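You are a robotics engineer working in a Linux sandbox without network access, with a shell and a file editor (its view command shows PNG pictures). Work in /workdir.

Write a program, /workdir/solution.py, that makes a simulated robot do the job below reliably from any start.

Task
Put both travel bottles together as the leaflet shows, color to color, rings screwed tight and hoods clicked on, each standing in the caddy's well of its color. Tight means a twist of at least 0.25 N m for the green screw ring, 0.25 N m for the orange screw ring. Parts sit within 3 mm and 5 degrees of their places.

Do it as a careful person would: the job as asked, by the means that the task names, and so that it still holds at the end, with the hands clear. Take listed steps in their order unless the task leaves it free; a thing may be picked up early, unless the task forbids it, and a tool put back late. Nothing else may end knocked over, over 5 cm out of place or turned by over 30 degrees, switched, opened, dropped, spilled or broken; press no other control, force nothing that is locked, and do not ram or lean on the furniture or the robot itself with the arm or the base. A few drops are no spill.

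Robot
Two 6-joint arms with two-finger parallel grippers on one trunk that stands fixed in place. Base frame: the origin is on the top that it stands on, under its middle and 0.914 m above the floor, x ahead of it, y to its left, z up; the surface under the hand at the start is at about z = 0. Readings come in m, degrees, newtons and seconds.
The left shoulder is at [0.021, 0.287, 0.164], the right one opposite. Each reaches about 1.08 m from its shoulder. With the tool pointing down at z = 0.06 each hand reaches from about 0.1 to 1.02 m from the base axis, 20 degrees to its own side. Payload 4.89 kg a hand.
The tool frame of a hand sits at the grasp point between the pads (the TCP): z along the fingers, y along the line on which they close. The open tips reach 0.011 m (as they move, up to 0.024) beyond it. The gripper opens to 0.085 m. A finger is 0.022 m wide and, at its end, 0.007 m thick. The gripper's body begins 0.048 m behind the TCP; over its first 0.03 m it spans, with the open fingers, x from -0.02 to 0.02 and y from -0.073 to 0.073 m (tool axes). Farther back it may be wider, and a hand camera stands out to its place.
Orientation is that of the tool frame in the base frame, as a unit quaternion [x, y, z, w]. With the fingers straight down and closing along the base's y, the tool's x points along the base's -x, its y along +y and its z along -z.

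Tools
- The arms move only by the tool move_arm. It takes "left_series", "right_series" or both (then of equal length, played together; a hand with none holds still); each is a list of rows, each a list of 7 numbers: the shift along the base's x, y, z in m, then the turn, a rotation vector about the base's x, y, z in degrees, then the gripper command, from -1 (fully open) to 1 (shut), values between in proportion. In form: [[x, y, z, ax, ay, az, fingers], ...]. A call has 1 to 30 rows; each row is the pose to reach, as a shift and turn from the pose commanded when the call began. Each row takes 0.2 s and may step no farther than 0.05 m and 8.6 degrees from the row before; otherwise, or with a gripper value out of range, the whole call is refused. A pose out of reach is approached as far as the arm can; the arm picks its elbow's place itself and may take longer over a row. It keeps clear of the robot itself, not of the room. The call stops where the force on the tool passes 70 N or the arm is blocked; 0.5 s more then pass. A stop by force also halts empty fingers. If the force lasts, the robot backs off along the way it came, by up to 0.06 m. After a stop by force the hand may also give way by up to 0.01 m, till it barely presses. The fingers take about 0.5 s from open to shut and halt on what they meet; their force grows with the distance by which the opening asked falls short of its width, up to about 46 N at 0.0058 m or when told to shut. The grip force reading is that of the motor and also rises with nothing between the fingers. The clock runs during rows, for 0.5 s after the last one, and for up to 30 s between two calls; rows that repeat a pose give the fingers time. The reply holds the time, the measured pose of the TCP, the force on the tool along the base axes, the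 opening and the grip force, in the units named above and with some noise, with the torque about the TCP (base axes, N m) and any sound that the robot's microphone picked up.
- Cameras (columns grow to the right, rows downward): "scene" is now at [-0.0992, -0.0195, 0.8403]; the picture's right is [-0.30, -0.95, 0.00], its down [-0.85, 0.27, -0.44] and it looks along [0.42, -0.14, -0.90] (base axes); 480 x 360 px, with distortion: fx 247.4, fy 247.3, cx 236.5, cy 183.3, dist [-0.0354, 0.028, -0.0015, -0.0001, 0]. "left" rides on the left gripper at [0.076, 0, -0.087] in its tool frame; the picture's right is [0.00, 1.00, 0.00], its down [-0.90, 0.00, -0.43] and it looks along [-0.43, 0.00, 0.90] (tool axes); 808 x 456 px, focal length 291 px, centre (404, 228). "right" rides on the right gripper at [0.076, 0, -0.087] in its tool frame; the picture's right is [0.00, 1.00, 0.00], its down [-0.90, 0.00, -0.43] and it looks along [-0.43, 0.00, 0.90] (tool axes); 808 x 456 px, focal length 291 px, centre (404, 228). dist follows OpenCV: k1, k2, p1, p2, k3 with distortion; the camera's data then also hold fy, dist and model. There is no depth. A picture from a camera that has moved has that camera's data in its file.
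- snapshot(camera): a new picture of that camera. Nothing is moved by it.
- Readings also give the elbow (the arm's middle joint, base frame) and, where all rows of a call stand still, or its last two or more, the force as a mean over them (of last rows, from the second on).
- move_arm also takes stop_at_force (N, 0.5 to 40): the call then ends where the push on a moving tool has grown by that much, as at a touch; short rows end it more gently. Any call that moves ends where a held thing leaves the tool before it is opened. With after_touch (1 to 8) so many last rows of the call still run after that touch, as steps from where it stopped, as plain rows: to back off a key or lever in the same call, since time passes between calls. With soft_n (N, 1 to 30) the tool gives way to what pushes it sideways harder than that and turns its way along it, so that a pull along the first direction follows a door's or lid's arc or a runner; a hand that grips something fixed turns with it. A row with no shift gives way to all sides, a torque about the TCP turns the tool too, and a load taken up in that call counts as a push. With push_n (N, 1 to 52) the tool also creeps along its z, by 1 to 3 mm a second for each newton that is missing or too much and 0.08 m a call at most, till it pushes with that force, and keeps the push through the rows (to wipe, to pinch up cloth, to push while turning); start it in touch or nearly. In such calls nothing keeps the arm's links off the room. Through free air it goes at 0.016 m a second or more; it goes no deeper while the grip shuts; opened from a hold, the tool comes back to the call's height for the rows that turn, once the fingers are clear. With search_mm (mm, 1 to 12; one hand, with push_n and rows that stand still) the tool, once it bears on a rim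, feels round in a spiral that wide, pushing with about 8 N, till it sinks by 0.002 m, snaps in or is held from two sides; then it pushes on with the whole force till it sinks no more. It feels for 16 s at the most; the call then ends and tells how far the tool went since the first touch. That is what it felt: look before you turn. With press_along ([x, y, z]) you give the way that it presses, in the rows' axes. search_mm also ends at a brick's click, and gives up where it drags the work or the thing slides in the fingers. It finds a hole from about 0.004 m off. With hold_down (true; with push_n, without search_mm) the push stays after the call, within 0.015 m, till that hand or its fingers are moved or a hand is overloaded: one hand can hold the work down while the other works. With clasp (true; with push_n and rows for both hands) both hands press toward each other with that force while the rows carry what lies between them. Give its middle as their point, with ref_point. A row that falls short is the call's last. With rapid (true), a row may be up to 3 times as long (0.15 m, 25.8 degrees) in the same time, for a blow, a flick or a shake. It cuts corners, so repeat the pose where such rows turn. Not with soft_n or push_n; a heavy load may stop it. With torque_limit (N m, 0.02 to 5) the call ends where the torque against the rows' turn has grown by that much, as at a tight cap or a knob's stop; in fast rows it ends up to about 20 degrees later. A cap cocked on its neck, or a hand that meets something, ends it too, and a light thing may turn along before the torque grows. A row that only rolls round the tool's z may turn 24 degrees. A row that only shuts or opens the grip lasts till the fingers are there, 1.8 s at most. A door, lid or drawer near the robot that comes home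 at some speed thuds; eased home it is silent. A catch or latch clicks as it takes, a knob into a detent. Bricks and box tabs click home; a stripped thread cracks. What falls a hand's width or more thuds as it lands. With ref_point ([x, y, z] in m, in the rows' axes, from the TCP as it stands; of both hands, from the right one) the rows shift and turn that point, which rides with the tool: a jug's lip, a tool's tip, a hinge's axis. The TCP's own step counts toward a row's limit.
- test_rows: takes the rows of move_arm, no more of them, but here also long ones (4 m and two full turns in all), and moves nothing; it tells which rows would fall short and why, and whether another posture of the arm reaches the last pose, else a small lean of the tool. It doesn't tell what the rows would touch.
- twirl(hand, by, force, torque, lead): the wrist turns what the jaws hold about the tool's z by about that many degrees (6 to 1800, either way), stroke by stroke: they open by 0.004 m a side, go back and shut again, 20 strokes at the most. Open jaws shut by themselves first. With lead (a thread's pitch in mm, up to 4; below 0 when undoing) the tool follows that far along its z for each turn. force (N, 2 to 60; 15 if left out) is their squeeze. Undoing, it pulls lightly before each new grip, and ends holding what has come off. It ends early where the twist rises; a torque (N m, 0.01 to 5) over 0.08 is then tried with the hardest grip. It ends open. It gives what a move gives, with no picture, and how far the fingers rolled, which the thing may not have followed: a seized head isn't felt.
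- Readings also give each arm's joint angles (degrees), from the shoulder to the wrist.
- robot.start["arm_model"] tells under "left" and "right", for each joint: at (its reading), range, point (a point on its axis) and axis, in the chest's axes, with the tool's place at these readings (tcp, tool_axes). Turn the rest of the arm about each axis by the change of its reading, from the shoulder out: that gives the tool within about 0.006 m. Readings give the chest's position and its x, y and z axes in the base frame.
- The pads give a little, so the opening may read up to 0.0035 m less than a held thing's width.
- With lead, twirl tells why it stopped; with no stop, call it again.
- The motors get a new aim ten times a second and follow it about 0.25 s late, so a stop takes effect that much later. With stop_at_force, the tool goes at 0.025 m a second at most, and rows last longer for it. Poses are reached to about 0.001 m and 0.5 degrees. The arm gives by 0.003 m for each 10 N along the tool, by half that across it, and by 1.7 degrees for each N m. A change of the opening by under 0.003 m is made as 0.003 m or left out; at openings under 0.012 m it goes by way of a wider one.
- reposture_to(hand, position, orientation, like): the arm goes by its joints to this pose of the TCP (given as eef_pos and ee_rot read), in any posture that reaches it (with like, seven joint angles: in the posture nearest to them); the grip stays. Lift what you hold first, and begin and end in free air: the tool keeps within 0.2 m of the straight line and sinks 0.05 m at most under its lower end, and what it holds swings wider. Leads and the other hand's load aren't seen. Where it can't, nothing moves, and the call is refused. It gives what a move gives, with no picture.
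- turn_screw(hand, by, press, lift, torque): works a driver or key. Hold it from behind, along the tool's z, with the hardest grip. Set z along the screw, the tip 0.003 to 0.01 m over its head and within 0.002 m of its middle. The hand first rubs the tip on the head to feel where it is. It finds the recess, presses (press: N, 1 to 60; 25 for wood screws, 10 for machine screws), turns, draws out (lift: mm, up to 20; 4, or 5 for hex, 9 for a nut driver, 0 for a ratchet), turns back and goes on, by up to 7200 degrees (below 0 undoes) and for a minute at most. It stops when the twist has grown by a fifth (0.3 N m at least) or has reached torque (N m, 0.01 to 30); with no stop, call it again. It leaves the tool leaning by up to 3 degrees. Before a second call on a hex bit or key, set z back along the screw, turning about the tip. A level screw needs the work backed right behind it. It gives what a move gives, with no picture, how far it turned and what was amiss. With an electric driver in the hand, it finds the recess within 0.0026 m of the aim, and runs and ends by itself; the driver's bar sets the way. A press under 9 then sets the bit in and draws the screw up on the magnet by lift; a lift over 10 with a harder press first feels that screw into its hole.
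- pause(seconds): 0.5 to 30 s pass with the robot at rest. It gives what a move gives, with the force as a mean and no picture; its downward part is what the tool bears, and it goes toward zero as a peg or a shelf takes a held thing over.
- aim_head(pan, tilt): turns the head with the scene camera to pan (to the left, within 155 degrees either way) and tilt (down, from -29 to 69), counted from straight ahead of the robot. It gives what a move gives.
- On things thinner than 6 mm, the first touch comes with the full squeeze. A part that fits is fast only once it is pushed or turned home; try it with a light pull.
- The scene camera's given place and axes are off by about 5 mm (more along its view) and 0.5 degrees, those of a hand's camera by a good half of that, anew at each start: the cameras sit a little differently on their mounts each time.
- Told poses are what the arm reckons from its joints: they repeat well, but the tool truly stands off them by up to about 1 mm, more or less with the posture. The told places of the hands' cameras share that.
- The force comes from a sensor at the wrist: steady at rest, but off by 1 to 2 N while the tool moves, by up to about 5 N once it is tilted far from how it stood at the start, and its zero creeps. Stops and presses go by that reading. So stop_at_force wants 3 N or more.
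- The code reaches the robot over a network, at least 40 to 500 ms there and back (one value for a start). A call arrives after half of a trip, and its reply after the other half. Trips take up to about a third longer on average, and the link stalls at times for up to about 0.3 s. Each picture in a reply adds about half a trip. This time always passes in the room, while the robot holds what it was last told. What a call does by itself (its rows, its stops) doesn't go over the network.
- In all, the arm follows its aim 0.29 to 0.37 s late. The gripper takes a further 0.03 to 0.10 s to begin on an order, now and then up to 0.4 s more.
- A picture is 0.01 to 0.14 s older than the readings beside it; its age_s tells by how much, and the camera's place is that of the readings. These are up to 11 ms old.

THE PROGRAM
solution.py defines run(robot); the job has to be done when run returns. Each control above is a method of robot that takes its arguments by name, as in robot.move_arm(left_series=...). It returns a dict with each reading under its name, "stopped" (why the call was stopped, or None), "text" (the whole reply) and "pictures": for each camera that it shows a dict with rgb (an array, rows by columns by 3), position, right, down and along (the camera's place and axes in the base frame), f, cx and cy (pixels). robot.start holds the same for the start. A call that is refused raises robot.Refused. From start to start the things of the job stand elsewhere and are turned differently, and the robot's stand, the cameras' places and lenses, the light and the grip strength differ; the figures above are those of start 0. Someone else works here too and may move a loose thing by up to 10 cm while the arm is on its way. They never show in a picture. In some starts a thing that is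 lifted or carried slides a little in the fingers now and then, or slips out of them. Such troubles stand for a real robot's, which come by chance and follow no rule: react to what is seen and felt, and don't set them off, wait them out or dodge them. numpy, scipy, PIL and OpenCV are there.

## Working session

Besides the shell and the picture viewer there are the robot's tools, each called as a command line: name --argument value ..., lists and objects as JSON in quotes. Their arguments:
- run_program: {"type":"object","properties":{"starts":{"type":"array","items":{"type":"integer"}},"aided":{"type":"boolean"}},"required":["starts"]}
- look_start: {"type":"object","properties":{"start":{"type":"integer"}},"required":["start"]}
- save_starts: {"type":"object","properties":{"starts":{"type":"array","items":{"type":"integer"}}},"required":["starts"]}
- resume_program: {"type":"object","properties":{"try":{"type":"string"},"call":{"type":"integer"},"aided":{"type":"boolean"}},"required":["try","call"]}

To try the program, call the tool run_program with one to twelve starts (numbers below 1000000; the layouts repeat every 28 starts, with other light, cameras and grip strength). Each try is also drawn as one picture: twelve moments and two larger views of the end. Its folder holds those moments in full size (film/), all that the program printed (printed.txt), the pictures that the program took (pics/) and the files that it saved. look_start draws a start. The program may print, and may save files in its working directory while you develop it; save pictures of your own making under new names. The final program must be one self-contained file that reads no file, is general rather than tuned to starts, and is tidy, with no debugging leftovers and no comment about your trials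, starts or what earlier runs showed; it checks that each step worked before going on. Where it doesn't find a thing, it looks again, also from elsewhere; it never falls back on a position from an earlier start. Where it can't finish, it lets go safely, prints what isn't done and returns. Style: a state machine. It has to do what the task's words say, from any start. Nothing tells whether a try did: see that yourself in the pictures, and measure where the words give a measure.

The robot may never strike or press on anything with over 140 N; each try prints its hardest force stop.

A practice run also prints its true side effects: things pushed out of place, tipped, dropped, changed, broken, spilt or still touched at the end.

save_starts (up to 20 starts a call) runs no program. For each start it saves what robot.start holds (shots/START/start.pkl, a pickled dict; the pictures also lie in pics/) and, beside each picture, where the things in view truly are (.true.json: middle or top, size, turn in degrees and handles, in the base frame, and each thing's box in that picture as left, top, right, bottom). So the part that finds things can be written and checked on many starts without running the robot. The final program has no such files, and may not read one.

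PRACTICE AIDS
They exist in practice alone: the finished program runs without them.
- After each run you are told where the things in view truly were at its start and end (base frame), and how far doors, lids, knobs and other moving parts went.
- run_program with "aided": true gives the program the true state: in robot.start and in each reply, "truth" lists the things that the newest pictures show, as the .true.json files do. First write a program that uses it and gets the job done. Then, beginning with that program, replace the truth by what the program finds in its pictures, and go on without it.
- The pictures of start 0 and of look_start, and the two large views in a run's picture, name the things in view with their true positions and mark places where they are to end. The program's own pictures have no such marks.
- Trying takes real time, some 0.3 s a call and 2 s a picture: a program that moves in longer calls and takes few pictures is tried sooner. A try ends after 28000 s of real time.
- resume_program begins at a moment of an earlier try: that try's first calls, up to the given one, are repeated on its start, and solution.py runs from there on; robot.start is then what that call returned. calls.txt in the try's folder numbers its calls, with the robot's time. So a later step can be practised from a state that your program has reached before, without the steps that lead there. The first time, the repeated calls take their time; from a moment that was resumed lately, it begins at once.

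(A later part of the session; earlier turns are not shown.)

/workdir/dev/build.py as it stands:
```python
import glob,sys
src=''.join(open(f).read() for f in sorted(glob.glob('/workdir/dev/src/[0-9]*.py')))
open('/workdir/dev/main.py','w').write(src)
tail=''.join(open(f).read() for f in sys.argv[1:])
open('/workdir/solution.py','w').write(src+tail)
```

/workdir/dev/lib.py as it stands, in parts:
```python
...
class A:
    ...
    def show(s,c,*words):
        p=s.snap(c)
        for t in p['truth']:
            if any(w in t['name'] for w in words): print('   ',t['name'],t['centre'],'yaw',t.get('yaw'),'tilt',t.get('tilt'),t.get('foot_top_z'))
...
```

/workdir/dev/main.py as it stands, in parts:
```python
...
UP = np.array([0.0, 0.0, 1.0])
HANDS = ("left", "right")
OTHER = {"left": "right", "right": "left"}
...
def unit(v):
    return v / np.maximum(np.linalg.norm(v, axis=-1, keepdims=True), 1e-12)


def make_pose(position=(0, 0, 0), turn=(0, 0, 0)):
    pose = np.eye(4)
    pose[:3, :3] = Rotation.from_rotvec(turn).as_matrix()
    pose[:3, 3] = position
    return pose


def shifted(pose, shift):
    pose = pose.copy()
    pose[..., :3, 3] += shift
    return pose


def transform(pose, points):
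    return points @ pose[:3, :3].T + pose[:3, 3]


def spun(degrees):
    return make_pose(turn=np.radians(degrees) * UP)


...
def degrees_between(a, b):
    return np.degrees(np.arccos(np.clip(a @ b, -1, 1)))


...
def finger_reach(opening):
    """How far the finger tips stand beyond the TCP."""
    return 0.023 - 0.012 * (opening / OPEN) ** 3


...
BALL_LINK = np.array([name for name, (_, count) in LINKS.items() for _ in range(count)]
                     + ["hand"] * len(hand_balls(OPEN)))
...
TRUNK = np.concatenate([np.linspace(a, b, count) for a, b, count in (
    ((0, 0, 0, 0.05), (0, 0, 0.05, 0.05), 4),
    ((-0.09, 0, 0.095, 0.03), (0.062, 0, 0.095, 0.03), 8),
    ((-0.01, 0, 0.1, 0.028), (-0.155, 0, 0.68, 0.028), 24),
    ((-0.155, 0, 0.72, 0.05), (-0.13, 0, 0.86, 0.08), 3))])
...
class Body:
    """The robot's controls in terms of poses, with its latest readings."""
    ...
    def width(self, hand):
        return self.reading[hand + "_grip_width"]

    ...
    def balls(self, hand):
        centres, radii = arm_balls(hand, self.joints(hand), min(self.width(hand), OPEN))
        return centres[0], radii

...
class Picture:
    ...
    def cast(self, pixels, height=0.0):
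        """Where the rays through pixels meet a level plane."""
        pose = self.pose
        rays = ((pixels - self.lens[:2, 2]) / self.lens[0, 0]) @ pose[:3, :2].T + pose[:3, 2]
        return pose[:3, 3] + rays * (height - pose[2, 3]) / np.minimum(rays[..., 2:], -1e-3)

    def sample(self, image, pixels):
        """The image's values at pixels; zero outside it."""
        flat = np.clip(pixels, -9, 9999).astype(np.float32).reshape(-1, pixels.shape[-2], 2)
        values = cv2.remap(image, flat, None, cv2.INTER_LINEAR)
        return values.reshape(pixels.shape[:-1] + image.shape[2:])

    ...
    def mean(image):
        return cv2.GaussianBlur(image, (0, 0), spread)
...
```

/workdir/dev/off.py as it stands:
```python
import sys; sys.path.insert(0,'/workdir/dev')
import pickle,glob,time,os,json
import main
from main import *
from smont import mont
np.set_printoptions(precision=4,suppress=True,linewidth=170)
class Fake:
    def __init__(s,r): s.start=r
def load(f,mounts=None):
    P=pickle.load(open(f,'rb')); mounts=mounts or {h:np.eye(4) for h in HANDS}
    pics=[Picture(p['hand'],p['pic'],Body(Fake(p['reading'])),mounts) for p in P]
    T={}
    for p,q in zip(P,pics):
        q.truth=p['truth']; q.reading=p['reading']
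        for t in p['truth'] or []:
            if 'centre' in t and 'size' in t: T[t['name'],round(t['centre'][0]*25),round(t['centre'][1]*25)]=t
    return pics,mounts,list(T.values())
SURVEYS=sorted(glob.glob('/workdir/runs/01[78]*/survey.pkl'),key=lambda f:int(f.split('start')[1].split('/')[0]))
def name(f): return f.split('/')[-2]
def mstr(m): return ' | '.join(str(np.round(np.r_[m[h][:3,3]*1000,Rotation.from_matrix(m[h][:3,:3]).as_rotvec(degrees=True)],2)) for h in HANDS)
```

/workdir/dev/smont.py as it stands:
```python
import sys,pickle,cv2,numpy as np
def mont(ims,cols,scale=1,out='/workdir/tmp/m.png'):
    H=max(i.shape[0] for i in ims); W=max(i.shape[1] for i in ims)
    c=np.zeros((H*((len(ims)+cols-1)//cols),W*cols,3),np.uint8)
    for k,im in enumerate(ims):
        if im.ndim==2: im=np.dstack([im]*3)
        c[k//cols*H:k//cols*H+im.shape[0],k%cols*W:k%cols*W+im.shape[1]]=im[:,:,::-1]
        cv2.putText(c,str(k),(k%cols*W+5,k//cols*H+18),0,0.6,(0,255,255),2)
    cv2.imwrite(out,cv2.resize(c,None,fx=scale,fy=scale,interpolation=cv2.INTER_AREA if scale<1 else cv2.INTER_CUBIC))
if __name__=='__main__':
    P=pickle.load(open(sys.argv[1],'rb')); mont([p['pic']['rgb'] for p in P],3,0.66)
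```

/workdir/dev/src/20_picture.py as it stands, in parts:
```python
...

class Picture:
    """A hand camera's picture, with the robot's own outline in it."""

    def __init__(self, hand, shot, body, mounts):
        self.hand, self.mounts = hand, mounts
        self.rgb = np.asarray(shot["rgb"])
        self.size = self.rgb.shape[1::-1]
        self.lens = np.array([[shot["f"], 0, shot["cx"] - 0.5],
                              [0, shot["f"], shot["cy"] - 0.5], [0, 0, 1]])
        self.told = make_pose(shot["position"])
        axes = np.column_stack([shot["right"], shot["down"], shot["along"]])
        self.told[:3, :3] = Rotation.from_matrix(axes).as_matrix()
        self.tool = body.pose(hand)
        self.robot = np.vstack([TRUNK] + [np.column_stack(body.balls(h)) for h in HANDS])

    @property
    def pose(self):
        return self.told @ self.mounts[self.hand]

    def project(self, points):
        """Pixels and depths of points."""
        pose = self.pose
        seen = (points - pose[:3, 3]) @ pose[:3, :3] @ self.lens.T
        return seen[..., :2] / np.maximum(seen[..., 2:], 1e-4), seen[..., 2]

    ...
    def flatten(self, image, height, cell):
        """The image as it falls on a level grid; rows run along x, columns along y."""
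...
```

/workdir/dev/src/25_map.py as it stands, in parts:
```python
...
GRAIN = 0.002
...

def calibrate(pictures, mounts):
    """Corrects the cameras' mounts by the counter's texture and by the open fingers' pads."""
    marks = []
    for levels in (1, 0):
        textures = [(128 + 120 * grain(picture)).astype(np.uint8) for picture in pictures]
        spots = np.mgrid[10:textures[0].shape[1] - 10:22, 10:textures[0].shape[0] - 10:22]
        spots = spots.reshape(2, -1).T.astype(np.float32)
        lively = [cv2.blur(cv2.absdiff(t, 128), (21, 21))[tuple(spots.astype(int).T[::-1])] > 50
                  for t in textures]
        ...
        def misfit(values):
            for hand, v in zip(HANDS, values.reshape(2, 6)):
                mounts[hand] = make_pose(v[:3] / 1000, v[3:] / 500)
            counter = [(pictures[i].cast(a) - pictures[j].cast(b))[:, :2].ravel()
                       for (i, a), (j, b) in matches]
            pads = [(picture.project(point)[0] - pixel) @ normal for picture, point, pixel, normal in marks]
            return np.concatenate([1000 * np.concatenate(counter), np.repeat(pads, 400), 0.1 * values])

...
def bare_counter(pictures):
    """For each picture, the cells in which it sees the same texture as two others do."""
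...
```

View /workdir/tmp/m.png

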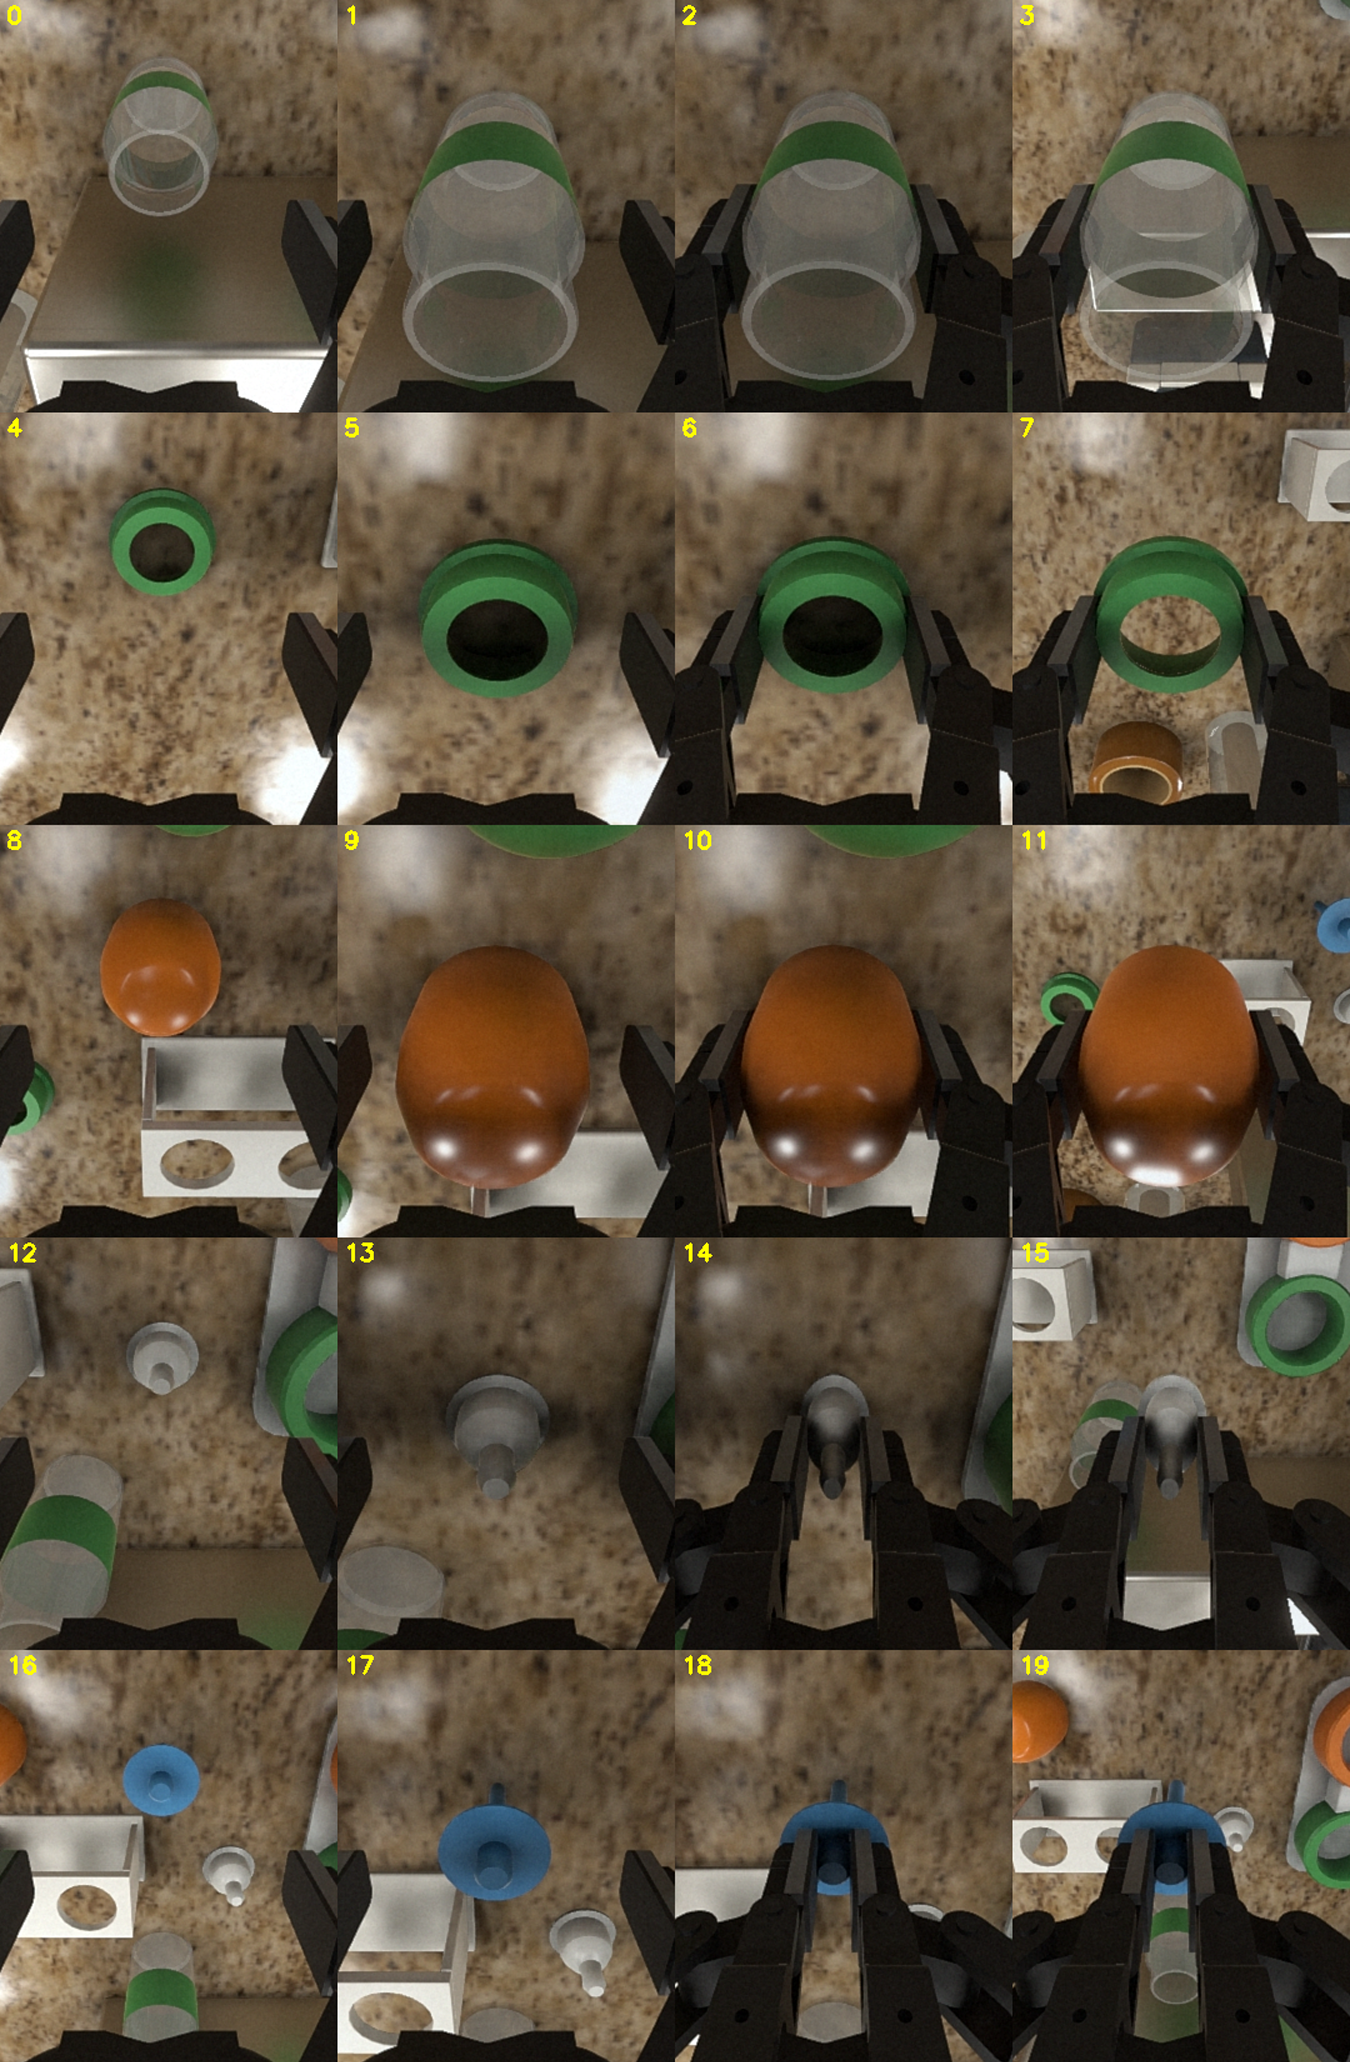

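```bash
cd /workdir/dev/src
cat > 15_parts.py <<'E'
# ---------------------------------------------------------------- the parts

@dataclass(eq=False)
class Shape:
    """A solid of revolution. Profiles list (radius, height) in mm from its foot up."""
    name: str
    pieces: list            # profiles of the convex pieces that show the part's colour
    bore: list = None       # the two ends of the passage through it
    radius: float = 0.0
    height: float = 0.0
    rests: tuple = (0,)     # tilts of the axis at which it can lie on the counter
    clear: list = None      # profile of a transparent body


WELL = Shape("well", [[(40, 6), (40, 38)]], bore=[(29.5, 6), (29.5, 38)], radius=0.045, height=0.038)
BOTTLE = Shape("bottle", [[(27.8, 44), (27.8, 75)]], radius=0.0275, height=0.105, rests=(0, 90),
               clear=[(27.5, 0), (27.5, 86), (20.7, 105)])
VENT = Shape("vent", [[(4, 0), (4, 52)], [(14, 51), (20.5, 60), (20.5, 62)], [(6, 62), (6, 73)]],
             radius=0.0205, height=0.073, rests=(0, 79, 143))
TEAT = Shape("teat", [[(20.5, 0), (20.5, 2.5)], [(15.5, 2.5), (15, 14), (12, 21), (6, 26)], [(5.5, 26), (5, 36), (3, 40)]],
             radius=0.0205, height=0.040, rests=(0, 113))
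RING = Shape("ring", [[(28.5, 0), (28.5, 5)], [(25, 5), (25, 19)]], bore=[(22, 0), (17, 19)],
             radius=0.0285, height=0.019, rests=(0, 180, 104))
HOOD = Shape("hood", [[(29, 0), (28, 28), (24, 44), (14, 56)]], radius=0.0295, height=0.056, rests=(0, 90, 180))


def circles(profile):
    """Points round each circle of a profile, in m."""
    angles = np.linspace(0, 2 * np.pi, 48, endpoint=False)
    radius, height = np.array(profile, float).T[..., None] / 1000
    return np.stack([radius * np.cos(angles), radius * np.sin(angles), height + 0 * angles], axis=-1)


@dataclass(eq=False)
class Thing:
    shape: Shape
    colour: str
    pose: np.ndarray = None     # of its foot, with z along its axis; None until it is seen

    def __str__(self):
        return f"{self.colour} {self.shape.name}"

    @property
    def centre(self):
        return transform(self.pose, UP * self.shape.height / 2)

    @property
    def tilt(self):
        return degrees_between(self.pose[:3, 2], UP)

    def distance(self, points):
        """Distance of points from the cylinder that encloses the thing."""
        offset = points - self.centre
        along = offset @ self.pose[:3, 2]
        across = np.sqrt(np.maximum((offset ** 2).sum(-1) - along ** 2, 0)) - self.shape.radius
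        along = np.abs(along) - self.shape.height / 2
        return np.hypot(np.maximum(along, 0), np.maximum(across, 0)) + np.minimum(np.maximum(along, across), 0)


def resting(shape, place, tilt=0, heading=0):
    """The pose of a part that lies on the counter with its centre over a place."""
    pose = spun(heading) @ make_pose(turn=(0, np.radians(tilt), 0))
    lowest = transform(pose, circles(shape.clear or sum(shape.pieces, [])))[..., 2].min()
    middle = transform(pose, UP * shape.height / 2)
    return shifted(pose, [place[0] - middle[0], place[1] - middle[1], -lowest if tilt else 0])


E
python3 - <<'E'
s=open('20_picture.py').read()
s=s.replace('''class Picture:
    """A hand camera's picture, with the robot's own outline in it."""

    def __init__(self, hand, shot, body, mounts):
        self.hand, self.mounts = hand, mounts
''','''COUNTER_COLOUR = np.array([140.0, 116.0, 90.0])


@dataclass
class Camera:
    """What the survey has taught about a hand camera."""
    mount: np.ndarray = field(default_factory=make_pose)
    gain: np.ndarray = field(default_factory=lambda: np.ones(3))


def draw(canvas, polygon, value):
    cv2.fillConvexPoly(canvas, np.round(np.clip(polygon, -4000, 4000) * 16).astype(np.int32), value, shift=4)


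def hull(pixels):
    """Indices of the corners of the convex hull, clockwise in the picture."""
    return cv2.convexHull(pixels.astype(np.float32), returnPoints=False).ravel()


class Picture:
    """A hand camera's picture, with the robot's own outline in it."""

    def __init__(self, hand, shot, body, camera):
        self.hand, self.camera = hand, camera
''')
s=s.replace('''        self.robot = np.vstack([TRUNK] + [np.column_stack(body.balls(h)) for h in HANDS])
''','''        self.opening = body.width(hand)
        self.robot = np.vstack([TRUNK, np.column_stack(body.balls(OTHER[hand])),
                                np.column_stack(body.balls(hand))[:np.argmax(BALL_LINK == "wrist1")]])
''')
s=s.replace('self.mounts[self.hand]','self.camera.mount')
s=s.replace('''    def project(self, points):''','''    def develop(self):
        """Balances the colours, and works out where the parts' colours and the robot show."""
        self.colours = self.rgb.astype(np.float32) * self.camera.gain.astype(np.float32)
        red, green, blue = np.log(cv2.GaussianBlur(self.colours, (0, 0), 0.7) + 14).transpose(2, 0, 1)
        tint = np.maximum(np.abs(red - blue), 1.5 * np.abs(2 * green - red - blue))
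        tones = {"green": (np.minimum(green - red, green - blue) - 0.05) / 0.3,
                 "orange": np.minimum((red - green - 0.3) / 0.22, (red - blue - 0.62) / 0.45),
                 "blue": np.minimum((blue - red - 0.15) / 0.35, (blue - green) / 0.12),
                 "grey": np.minimum((0.33 - tint) / 0.22, (green - 4.0) / 0.3)}
        self.tones = {name: np.clip(255 * tone, 0, 255).astype(np.uint8) for name, tone in tones.items()}
        self.robot_depth = np.full(self.rgb.shape[:2], 9.0, np.float32)
        pixels, depths = self.project(self.robot[:, :3])
        rim = circles([(1000, 0)])[0, ::3]
        for k in np.argsort(-depths):
            if depths[k] > 1.5 * self.robot[k, 3]:
                facing = Rotation.align_vectors([self.robot[k, :3] - self.pose[:3, 3]], [UP])[0]
                edge = self.robot[k, :3] + facing.apply(rim) * (self.robot[k, 3] + 0.004)
                draw(self.robot_depth, self.project(edge)[0], depths[k])
        pad, tip = self.opening / 2, finger_reach(self.opening)
        blocks = [(0.012, [(y, z) for y in (pad - 0.0015, pad + 0.009) for z in (tip - 0.001, tip - 0.04)]),
                  (0.016, [(pad - 0.002, tip - 0.036), (pad + 0.02, tip - 0.034), (0.7 * pad + 0.048, -0.05),
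                           (0.01, -0.062), (0.07, -0.07)]),
                  (0.018, [(0.0, -0.054), (0.03, -0.052), (0.0, -0.07), (0.03, -0.07)])]
        for (half, corners), side in itertools.product(blocks, (1, -1)):
            points = np.array([(x, side * y, z) for y, z in corners for x in (-half, half)])
            pixels = self.project(transform(self.tool, points))[0]
            draw(self.robot_depth, pixels[hull(pixels)], 0.0)
        return self

    def project(self, points):''')
open('20_picture.py','w').write(s)
s=open('25_map.py').read()
s=s.replace('def calibrate(pictures, mounts)','def calibrate(pictures, cameras)').replace('mounts[hand] = make_pose','cameras[hand].mount = make_pose')
s+='''def balance(pictures, counter, cameras):
    """Sets each camera's gain by the colour in which it sees the counter."""
    for hand in HANDS:
        seen = [picture.flatten(picture.rgb, 0.0, GRAIN)[bare > 0]
                for picture, bare in zip(pictures, counter) if picture.hand == hand]
        cameras[hand].gain = COUNTER_COLOUR / np.median(np.vstack(seen), axis=0)


'''
open('25_map.py','w').write(s)
s=open('../off.py').read()
a=s.index('def load'); b=s.index('    T={}')
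s=s[:a]+'''CACHE='/workdir/tmp/cams.pkl'
def load(f,develop=True):
    P=pickle.load(open(f,'rb')); mounts={h:Camera() for h in HANDS}
    pics=[Picture(p['hand'],p['pic'],Body(Fake(p['reading'])),mounts[p['hand']]) for p in P]
    C=pickle.load(open(CACHE,'rb')) if os.path.exists(CACHE) else {}
    if f not in C:
        calibrate(pics,mounts); balance(pics,bare_counter(pics),mounts); C[f]={h:(mounts[h].mount,mounts[h].gain) for h in HANDS}; pickle.dump(C,open(CACHE,'wb'))
    for h in HANDS: mounts[h].mount,mounts[h].gain=C[f][h]
    if develop:
        for p in pics: p.develop()
'''+s[b:]
open('../off.py','w').write(s)
E
cd /workdir; python3 dev/build.py dev/tail_survey.py; cat > tmp/t7.py <<'E'
import sys; sys.path.insert(0,'/workdir/dev')
from off import *
ims=[]
for k,j in ((3,12),(3,6),(7,13),(9,9)):
    pics,m,T=load(SURVEYS[k]); p=pics[j]; t=time.time(); p.develop(); print(time.time()-t)
    im=np.clip(p.colours,0,255).astype(np.uint8); e=cv2.morphologyEx((p.robot_depth<5).astype(np.uint8),cv2.MORPH_GRADIENT,np.ones((2,2)))>0; im[e]=(255,0,255)
    t=p.tones; o=np.dstack([t['orange'],t['green'],t['blue']]).astype(int)+t['grey'][...,None]//2
    ims+=[im,np.clip(o,0,255).astype(np.uint8)]
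mont(ims,2,1)
E
python3 tmp/t7.py
```

```text
0.017404556274414062
0.01211690902709961
0.011788368225097656
0.011391401290893555
```

View /workdir/tmp/m.png

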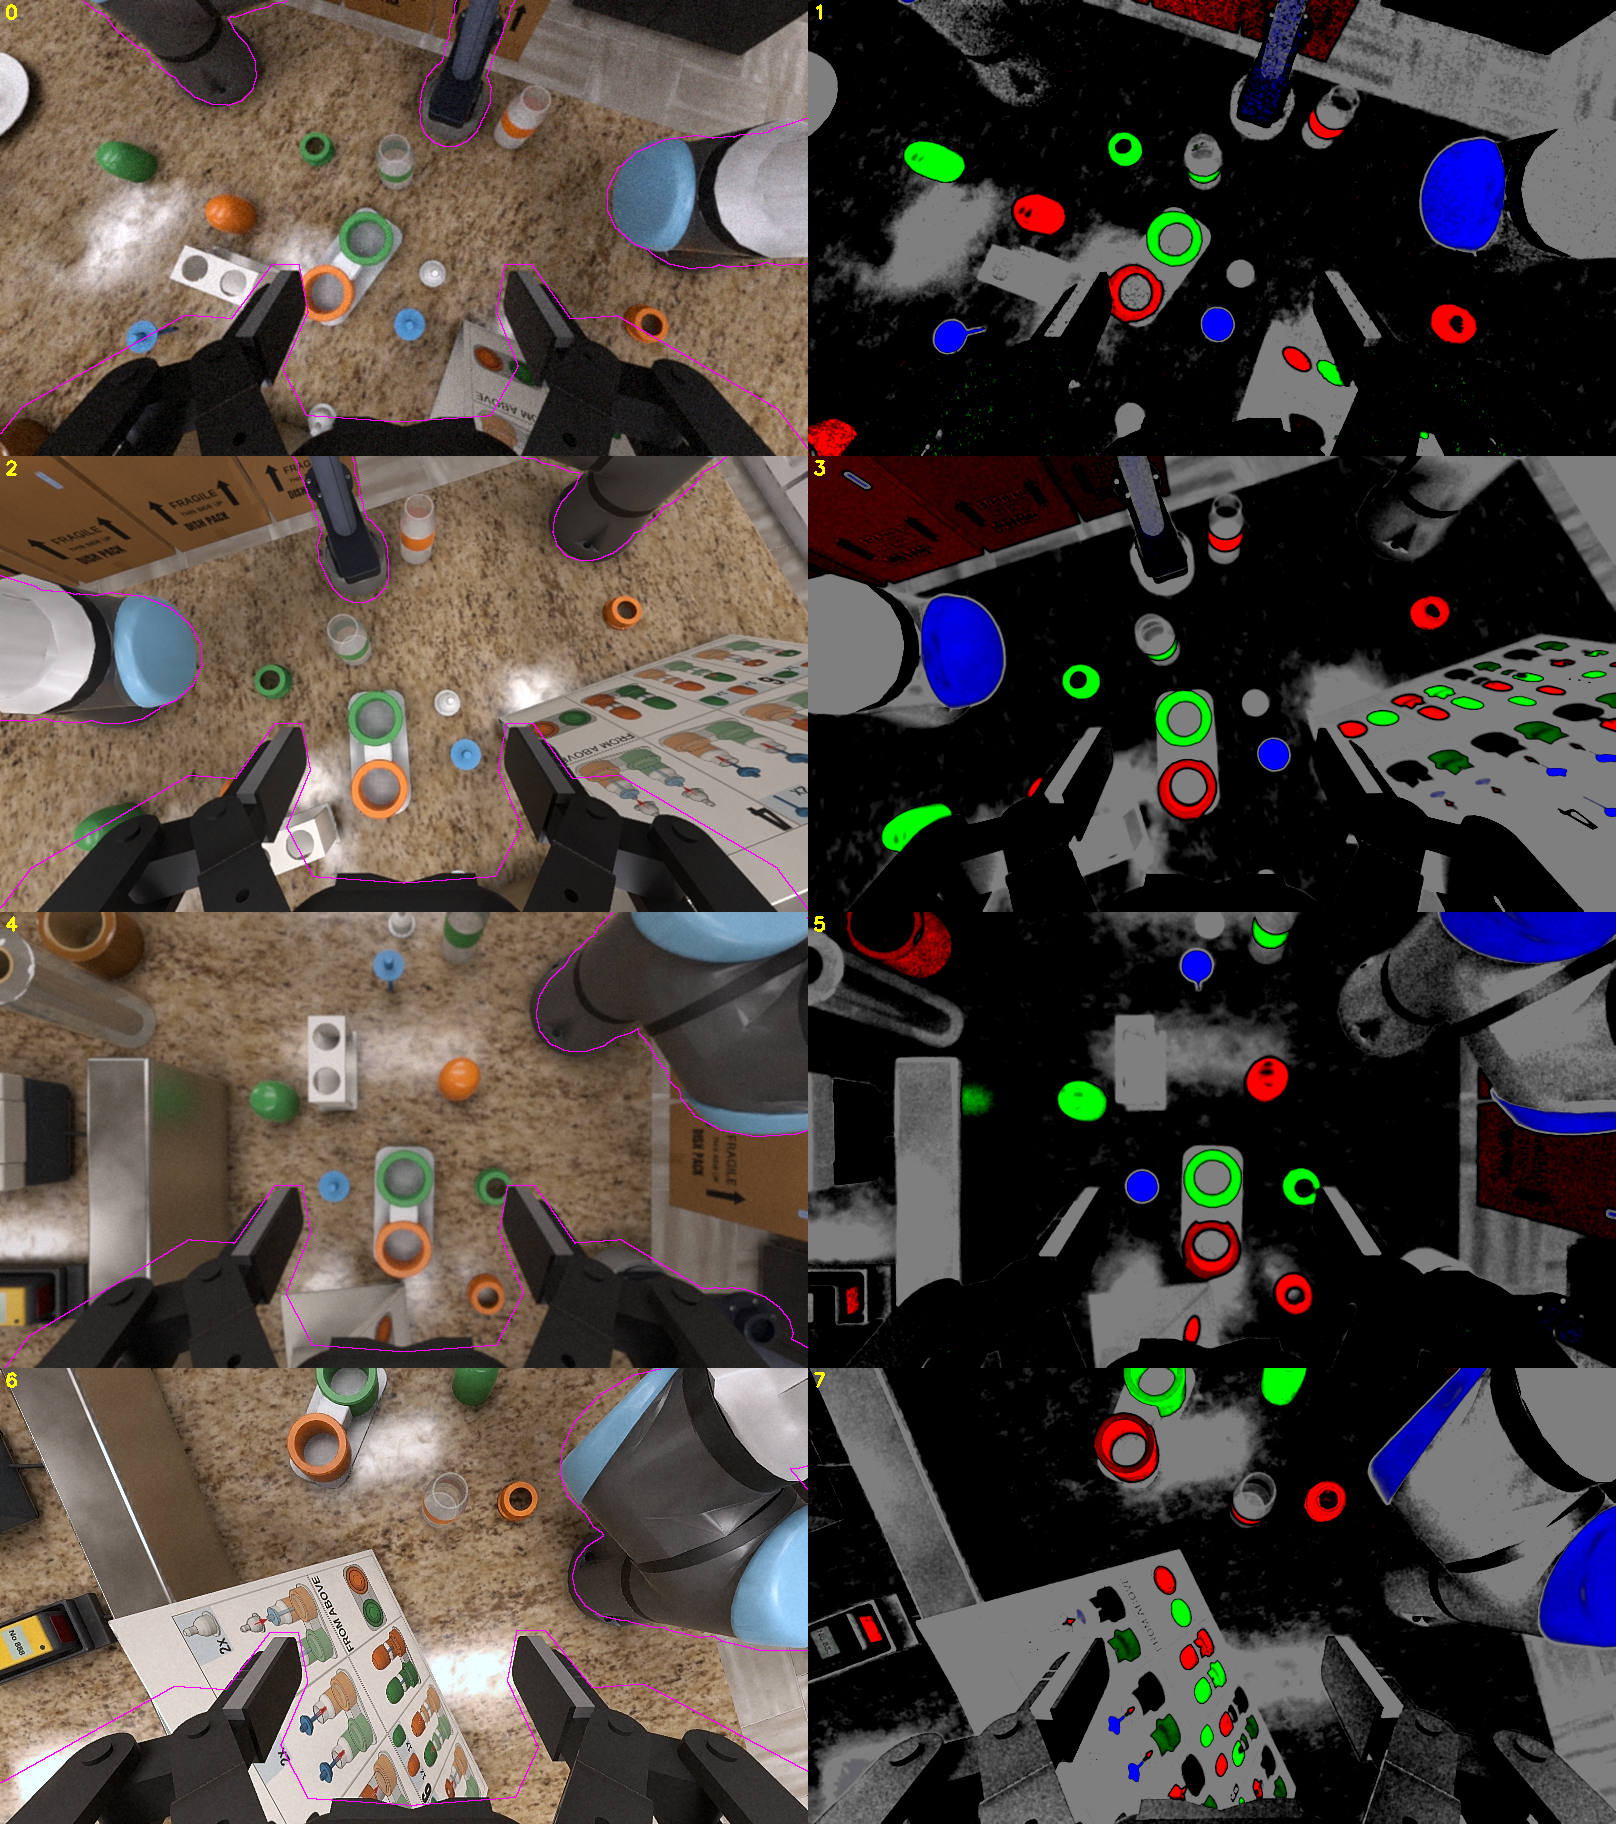

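```bash
cd /workdir/dev/src
cat > 30_find.py <<'E'
# ---------------------------------------------------------------- finding things

PATCH = 96


class Silhouette:
    """How a thing at a given pose would show in a picture, drawn on a small square patch."""

    def __init__(self, picture, thing, pose, others):
        shape = thing.shape
        self.picture, self.tone = picture, picture.tones[thing.colour]
        self.usable = False
        middle, self.depth = picture.project(transform(pose, UP * shape.height / 2))
        if self.depth < 0.06 or np.any(middle < -30) or np.any(middle > np.add(picture.size, 30)):
            return
        self.solids = [self.polygon(pose, piece) for piece in shape.pieces]
        self.holes = [self.polygon(pose, [end]) for end in shape.bore or []]
        if shape.clear:
            level = 1000 * transform(np.linalg.inv(pose), picture.pose[:3, 3])[2]
            low, high = shape.pieces[0]
            self.holes = [self.polygon(pose, [end]) for end, faces in
                          ((low, level < low[1]), (high, level > high[1])) if faces]
        corners = np.vstack([pixels for _, pixels in self.solids])
        self.zoom = PATCH / (1.4 * np.ptp(corners, axis=0).max())
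        self.corner = (corners.min(0) + corners.max(0) - PATCH / self.zoom) / 2
        self.mask = self.paint(self.solids).max(0)
        if self.holes:
            self.mask &= ~self.paint(self.holes).min(0)
        self.visible = self.cut(picture.robot_depth) > self.depth
        for other in others:
            spot, depth = picture.project(other.centre)
            if 0.05 < depth < self.depth and np.linalg.norm(spot - middle) * depth < 0.12 * picture.lens[0, 0]:
                profiles = [other.shape.clear] if other.shape.clear else other.shape.pieces
                self.visible &= ~self.paint([self.polygon(other.pose, p) for p in profiles]).max(0)
        self.shown = (self.mask & self.visible).sum()
        self.usable = self.shown > max(0.3 * self.mask.sum(), 25 * self.zoom ** 2)

    def polygon(self, pose, profile):
        points = transform(pose, circles(profile)).reshape(-1, 3)
        pixels = self.picture.project(points)[0]
        corners = hull(pixels)
        return points[corners], pixels[corners]

    def paint(self, polygons):
        layers = np.zeros((len(polygons), PATCH, PATCH), np.uint8)
        for layer, (_, pixels) in zip(layers, polygons):
            draw(layer, (pixels - self.corner) * self.zoom, 1)
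        return layers > 0

    def cut(self, image):
        scaling = np.column_stack([np.eye(2) / self.zoom, self.corner])
        return cv2.warpAffine(image, scaling, (PATCH, PATCH), flags=cv2.INTER_LINEAR | cv2.WARP_INVERSE_MAP)

    def overlap(self):
        """How well the colour fills the silhouette and stays within it, from 0 to 1."""
        tone = np.clip(self.cut(self.tone) / 128 - 0.4, 0, 1) * self.visible
        inside = cv2.distanceTransform(self.mask.astype(np.uint8), cv2.DIST_L2, 3)
        outside = cv2.distanceTransform((~self.mask).astype(np.uint8), cv2.DIST_L2, 3)
        core = (inside > 0.5 * self.zoom + 0.5) & self.visible
        fringe = (outside > 0.7 * self.zoom + 0.5) & (outside < 12)
        return tone[core].sum() / (core.sum() + tone[fringe].sum() + 1)

    def edges(self, reach):
        """Points of the outline, their outward normals, and how far out the colour's edge is seen."""
        points, pixels, normals = [], [], []
        for sign, polygons in ((1, self.solids), (-1, self.holes)):
            for corners, spots in polygons:
                ring = np.hstack([corners, spots])
                ring = np.vstack([ring, ring[:1]])
                length = np.r_[0, np.linalg.norm(np.diff(ring[:, 3:], axis=0), axis=1).cumsum()]
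                marks = np.arange(0, length[-1], 2.0)
                here, after = (np.column_stack([np.interp(marks + ahead, length, column) for column in ring.T])
                               for ahead in (0, 0.05))
                points.append(here[:, :3])
                pixels.append(here[:, 3:])
                normals.append(sign * unit(after[:, 3:] - here[:, 3:])[:, ::-1] * [1, -1])
        points, pixels, normals = map(np.vstack, (points, pixels, normals))

        def at(layer, offset):
            spots = np.round((pixels - self.corner) * self.zoom + offset * normals).astype(int)
            return layer[tuple(np.clip(spots, 0, PATCH - 1).T[::-1])]

        margin = 2 * self.zoom + 1
        free = at(self.mask, -2) & ~at(self.mask, 2) & at(self.visible, margin) & at(self.visible, -margin)
        points, pixels, normals = points[free], pixels[free], normals[free]
        if not free.any():
            return points, normals, np.zeros(0)

        def across(image, offsets):
            return self.picture.sample(image, pixels[:, None] + offsets[..., None] * normals[:, None])

        span = max(reach * self.picture.lens[0, 0] / self.depth, 2.0)
        steps = np.arange(-span - 1.5, span + 1.6, 0.5)
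        tone = across(self.tone, steps) / 255
        drop = ndimage.uniform_filter1d(tone[:, :-6] - tone[:, 6:], 3, axis=1)
        best = (drop - 0.25 * np.abs(steps[3:-3]) / span).argmax(1)
        offsets = steps[3:-3][best]
        for _ in range(2):
            colours = across(self.picture.colours, offsets[:, None] + np.linspace(-2, 2, 9))
            contrast = colours[:, 0] - colours[:, -1]
            share = np.einsum("nkc,nc->nk", colours - colours[:, -1:], contrast) / ((contrast ** 2).sum(1) + 1)[:, None]
            offsets = offsets + np.clip((share.sum(1) - 4.5) / 2, -0.8, 0.8)
        found = drop[np.arange(len(best)), best] > 0.3
        return points[found], normals[found], offsets[found]


def silhouettes(thing, pose, pictures, others):
    views = (Silhouette(picture, thing, pose, others) for picture in pictures)
    return [view for view in views if view.usable]


def agreement(thing, pose, pictures, others):
    """How well the better half of the pictures agrees with the pose; None if none would show it."""
    scores = sorted((view.overlap() for view in silhouettes(thing, pose, pictures, others)), reverse=True)
    return np.mean(scores[:max(2, (len(scores) + 1) // 2)]) if scores else None


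def motions(shifts=(), turns=()):
    """Ways in which a pose may be off, each as long as its likely size."""
    return np.array([[*shift, 0, 0, 0] for shift in shifts] + [[0, 0, 0, *turn] for turn in turns])


SLIDING = motions(0.03 * np.eye(3)[:2])
ROLLING = motions(0.03 * np.eye(3)[:2], [UP])


def fit(thing, pose, pictures, others, freedom, reaches=(0.008, 0.004, 0.002, 0.001), pivot=None):
    """Moves a pose, in the given ways, until the thing's outline meets its edges in the pictures."""
    pivot = transform(pose, UP * thing.shape.height / 2) if pivot is None else pivot
    start, amounts = pose, np.zeros(len(freedom))
    for reach in reaches:
        slopes, misses, slack = [], [], []
        for view in silhouettes(thing, pose, pictures, others):
            points, normals, offsets = view.edges(reach)
            speeds = freedom[:, None, :3] + np.cross(freedom[:, None, 3:], points - pivot)
            flow = view.picture.project(points + 1e-3 * speeds)[0] - view.picture.project(points)[0]
            slopes.append(1e3 * (flow * normals).sum(-1).T)
            misses.append(offsets)
            slack.append(np.full(len(offsets), 0.5 + 0.15 * reach * view.picture.lens[0, 0] / view.depth))
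        if sum(map(len, misses)) < 8:
            break
        slopes, misses, slack = map(np.concatenate, (slopes, misses, slack))
        step = np.zeros(len(freedom))
        for leniency in (4, 2, 1, 1, 1):
            weights = 0.5 / (1 + ((misses - slopes @ step) / (leniency * slack)) ** 2) / slack ** 2
            step = np.linalg.solve(slopes.T * weights @ slopes + np.eye(len(freedom)),
                                   slopes.T @ (weights * misses) - amounts)
        amounts += step
        change = amounts @ freedom
        pose = make_pose(pivot + change[:3], change[3:]) @ shifted(start, -pivot)
    return pose


def blobs(thing, pictures):
    """Per picture, the middles of patches of the thing's colour and about its size."""
    for picture in pictures:
        mask = ((picture.tones[thing.colour] > 140) & (picture.robot_depth > 0)).astype(np.uint8)
        if thing.colour == "grey":
            mask = cv2.morphologyEx(mask, cv2.MORPH_OPEN, np.ones((5, 5), np.uint8))
        _, _, stats, middles = cv2.connectedComponentsWithStats(mask)
        scale = picture.project(picture.cast(middles, 0.03))[1] / picture.lens[0, 0]
        share = stats[:, cv2.CC_STAT_AREA] * scale ** 2 / (np.pi * thing.shape.radius ** 2)
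        yield picture, middles[(share > 0.1) & (share < 4.5) & (stats[:, cv2.CC_STAT_AREA] > 30)]


WORK_AREA = np.array([[-0.12, -0.78], [0.72, 0.78]])


def search(thing, pictures, others, near=None, rests=None):
    """The best pose on the counter for a thing, and how well the pictures agree with it."""
    shape = thing.shape
    found = []
    for tilt in rests or shape.rests:
        upright = tilt in (0, 180)
        middle = transform(resting(shape, (0, 0), tilt), UP * np.mean(sum(shape.pieces, []), axis=0)[1] / 1000)
        places = np.vstack([picture.cast(middles, middle[2]) for picture, middles in blobs(thing, pictures)])
        places = places[np.all((places[:, :2] > WORK_AREA[0]) & (places[:, :2] < WORK_AREA[1]), axis=1)]
        if near is not None:
            places = places[np.linalg.norm(places[:, :2] - near[:2], axis=1) < 0.2]
        for other in others:
            places = places[other.distance(places) > 0.004]
        guesses = []
        while len(places):
            close = np.linalg.norm(places[:, None] - places, axis=2) < 0.012
            group = close[close.sum(1).argmax()]
            if group.sum() < min(2, len(pictures) / 4):
                break
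            for heading in [0] if upright else range(0, 360, 30):
                pose = resting(shape, places[group].mean(0) - transform(spun(heading), middle), tilt, heading)
                guesses.append((agreement(thing, pose, pictures, others) or 0, pose))
            places = places[~group]
        for score, pose in sorted(guesses, key=lambda guess: -guess[0])[:4]:
            if score > 0.2:
                pose = fit(thing, pose, pictures, others, SLIDING if upright else ROLLING)
                found.append(((agreement(thing, pose, pictures, others) or 0) - 0.02 * (tilt != 0), pose))
    return max(found, key=lambda pair: pair[0], default=(0.0, None))


E
cd /workdir; python3 dev/build.py dev/tail_survey.py; cat >> dev/off.py <<'E'
def things():
    L=[Thing(s,c) for s in (WELL,BOTTLE,HOOD,RING) for c in ('green','orange')]
    return L+[Thing(VENT,'blue'),Thing(VENT,'blue'),Thing(TEAT,'grey'),Thing(TEAT,'grey')]
def true_centres(th,T):
    if th.shape is WELL:
        c=[t for t in T if 'caddy' in t['name']][0]; a=np.radians(c['yaw']); return [np.array(c['centre'])+(0.05 if th.colour=='orange' else -0.05)*np.array([np.cos(a),np.sin(a),0])]
    key={'bottle':th.colour+' travel','ring':th.colour+' screw','hood':th.colour+' bottle hood','vent':'vent','teat':'teat'}[th.shape.name]
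    return [np.array(t['centre']) for t in T if key in t['name'] and 'centre' in t]
def err(th,T,pose=None):
    c=th.centre if pose is None else transform(pose,UP*th.shape.height/2)
    return min((1000*(c-x) for x in true_centres(th,T)),key=np.linalg.norm,default=np.full(3,np.nan))
def overlay(p,th,pose,others=(),S=4,size=None):
    v=Silhouette(p,th,pose,others)
    if not hasattr(v,'mask'): return np.zeros((PATCH*S,PATCH*S,3),np.uint8)
    z=v.zoom*S; A=np.column_stack([np.eye(2)/z,v.corner]); im=cv2.warpAffine(np.clip(p.colours*1.2,0,255).astype(np.uint8),A,(PATCH*S,PATCH*S),flags=cv2.INTER_CUBIC|cv2.WARP_INVERSE_MAP)
    for _,px in v.solids+v.holes:
        for q in ((px-v.corner)*z).round().astype(int): cv2.circle(im,tuple(map(int,q)),0,(255,0,255),-1)
    P,N,O=v.edges(0.002)
    for q in ((p.project(P)[0]+N*O[:,None]-v.corner)*z).round().astype(int): cv2.circle(im,tuple(map(int,q)),1,(255,255,0),-1)
    cv2.putText(im,'%.2f'%v.overlap(),(30,18),0,0.55,(255,255,255),2)
    return im
E
cat > tmp/t8.py <<'E'
import sys; sys.path.insert(0,'/workdir/dev')
from off import *
for f in SURVEYS:
    pics,m,T=load(f); t=time.time(); known=[]; s=''
    for th in things():
        sc,pose=search(th,pics,known,rests=(0,))
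        if pose is None: s+=' NONE'; continue
        th.pose=pose; known.append(th); e=err(th,T); s+=f' {th.shape.name[0]}{sc:.2f}({e[0]:.1f},{e[1]:.1f})'
    print(name(f)[4:],s,round(time.time()-t))
E
python3 tmp/t8.py
```

```text
start0  w0.94(-0.1,0.1) w0.95(0.1,-0.2) b0.48(-79.1,302.8) b0.48(197.7,-153.4) h0.55(185.4,-144.5) h0.97(-0.2,0.3) r0.80(-186.0,143.8) r0.92(-0.3,0.4) v0.93(-0.3,0.5) v0.89(-0.4,0.5) t0.99(-0.2,0.6) t0.92(0.1,-0.6) 3
start1  w0.93(-0.4,0.9) w0.89(-0.1,0.5) b0.46(-112.1,-197.8) b0.91(0.6,-0.6) h0.66(145.0,46.9) h0.91(-0.7,-0.3) r0.71(-159.4,-49.5) r0.87(0.1,0.2) v0.95(-0.5,1.1) v0.94(0.1,0.8) t0.98(-0.8,0.6) t0.98(-0.4,0.7) 3
start3  w0.94(-1.1,-1.1) w0.90(-0.6,-1.2) b0.42(-5.1,-306.0) b0.42(196.8,-217.7) h0.62(95.5,185.6) h0.96(-1.1,-1.0) r0.66(-100.9,-192.1) r0.90(-0.8,-0.5) v0.95(-0.2,-0.4) v0.94(-1.0,-0.4) t0.99(-1.2,-1.0) t0.98(-1.6,0.1) 3
start4  w0.95(-0.4,0.1) w0.92(-0.4,0.3) b0.46(140.4,-399.4) b0.47(231.7,250.0) h0.63(176.4,-310.0) h0.97(-0.7,1.0) r0.90(-1.2,1.7) r0.93(-1.1,-0.6) v0.96(-0.4,0.5) v0.94(-0.9,1.1) t0.96(-1.1,0.4) t0.87(-1.1,1.7) 2
start5  w0.97(0.7,-1.4) w0.93(0.1,-0.7) b0.44(-14.8,-229.7) b0.45(163.1,-405.7) h0.98(0.0,-1.3) h0.73(-173.5,553.3) r0.93(-0.6,0.3) r0.24(-7.3,-110.2) v0.96(0.2,-1.3) v0.95(0.5,-1.1) t0.98(0.5,-0.7) t0.93(0.0,-2.0) 2
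start6  w0.96(0.7,0.1) w0.93(0.6,-0.1) b0.55(-311.2,-175.8) b0.42(12.3,-639.8) h0.55(172.5,-92.2) h0.75(-51.5,541.4) r0.69(-162.3,97.1) r0.30(32.9,126.4) v0.94(-0.6,0.2) v0.93(0.2,-0.4) t0.99(0.2,-0.9) t0.96(0.7,-0.2) 2
start7  w0.96(-0.8,0.3) w0.93(-0.1,0.1) b0.49(-316.1,-145.6) b0.38(157.8,-311.0) h0.98(-0.9,-0.0) h0.54(-23.5,363.7) r0.94(1.0,1.2) r0.28(-173.7,9.3) v0.94(-0.3,0.4) v0.90(-0.6,2.3) t0.99(-0.3,0.1) t0.98(-1.5,1.0) 2
start8  w0.95(0.6,-0.7) w0.87(1.0,-0.8) b0.42(261.0,238.2) b0.44(153.2,-398.9) h0.64(-326.9,127.9) h0.65(-43.0,325.1) r0.35(55.6,-402.8) NONE v0.93(0.5,-0.6) v0.89(0.3,-0.2) t0.90(1.0,-0.8) t0.97(-0.2,0.1) 2
start11  w0.95(-0.2,-1.1) w0.83(0.3,-0.4) b0.50(-152.9,-218.4) b0.45(114.9,206.4) h0.56(230.5,72.3) h0.93(-0.1,-0.6) r0.61(-242.8,-77.7) r0.91(-0.3,-0.4) v0.95(0.1,-0.3) v0.92(-0.4,0.1) t0.99(0.6,-0.3) t0.98(0.4,-0.1) 2
start19  w0.96(-0.5,1.1) w0.81(-0.6,0.9) b0.45(-77.1,176.1) b0.45(111.7,-516.5) h0.54(56.4,-286.1) h0.56(-212.7,554.2) r0.25(197.6,679.0) r0.23(84.8,5.3) v0.94(0.2,2.0) v0.36(-5.1,-11.0) t0.99(-0.1,1.0) t0.99(0.1,1.8) 2
start21  w0.96(1.1,-0.9) w0.88(1.2,-0.4) b0.40(-77.8,393.8) b0.48(-77.5,-82.5) h0.97(0.8,-1.0) h0.96(0.9,-0.3) r0.89(1.0,-0.9) NONE v0.92(1.3,-0.0) v0.91(0.4,0.0) t0.97(0.8,-0.1) t0.97(0.8,0.2) 2
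start25  w0.96(0.5,0.6) w0.80(0.3,0.1) b0.40(-246.3,-217.8) b0.51(-166.6,-458.0) h0.56(147.4,97.1) h0.41(131.7,788.1) r0.70(-150.8,-97.8) r0.65(-140.3,-792.7) v0.94(-0.4,0.5) v0.92(-1.1,-0.2) t0.99(-1.2,-0.2) t0.97(-0.7,0.1) 2
start26  w0.96(1.3,0.6) w0.93(1.1,0.5) b0.46(-171.1,-196.8) b0.95(2.6,-0.4) h0.99(1.3,0.8) h0.97(1.3,0.2) r0.26(387.9,488.3) r0.89(1.2,1.0) v0.96(0.7,0.2) v0.95(0.8,1.1) t1.00(1.5,0.1) t0.99(0.9,0.4) 2
```

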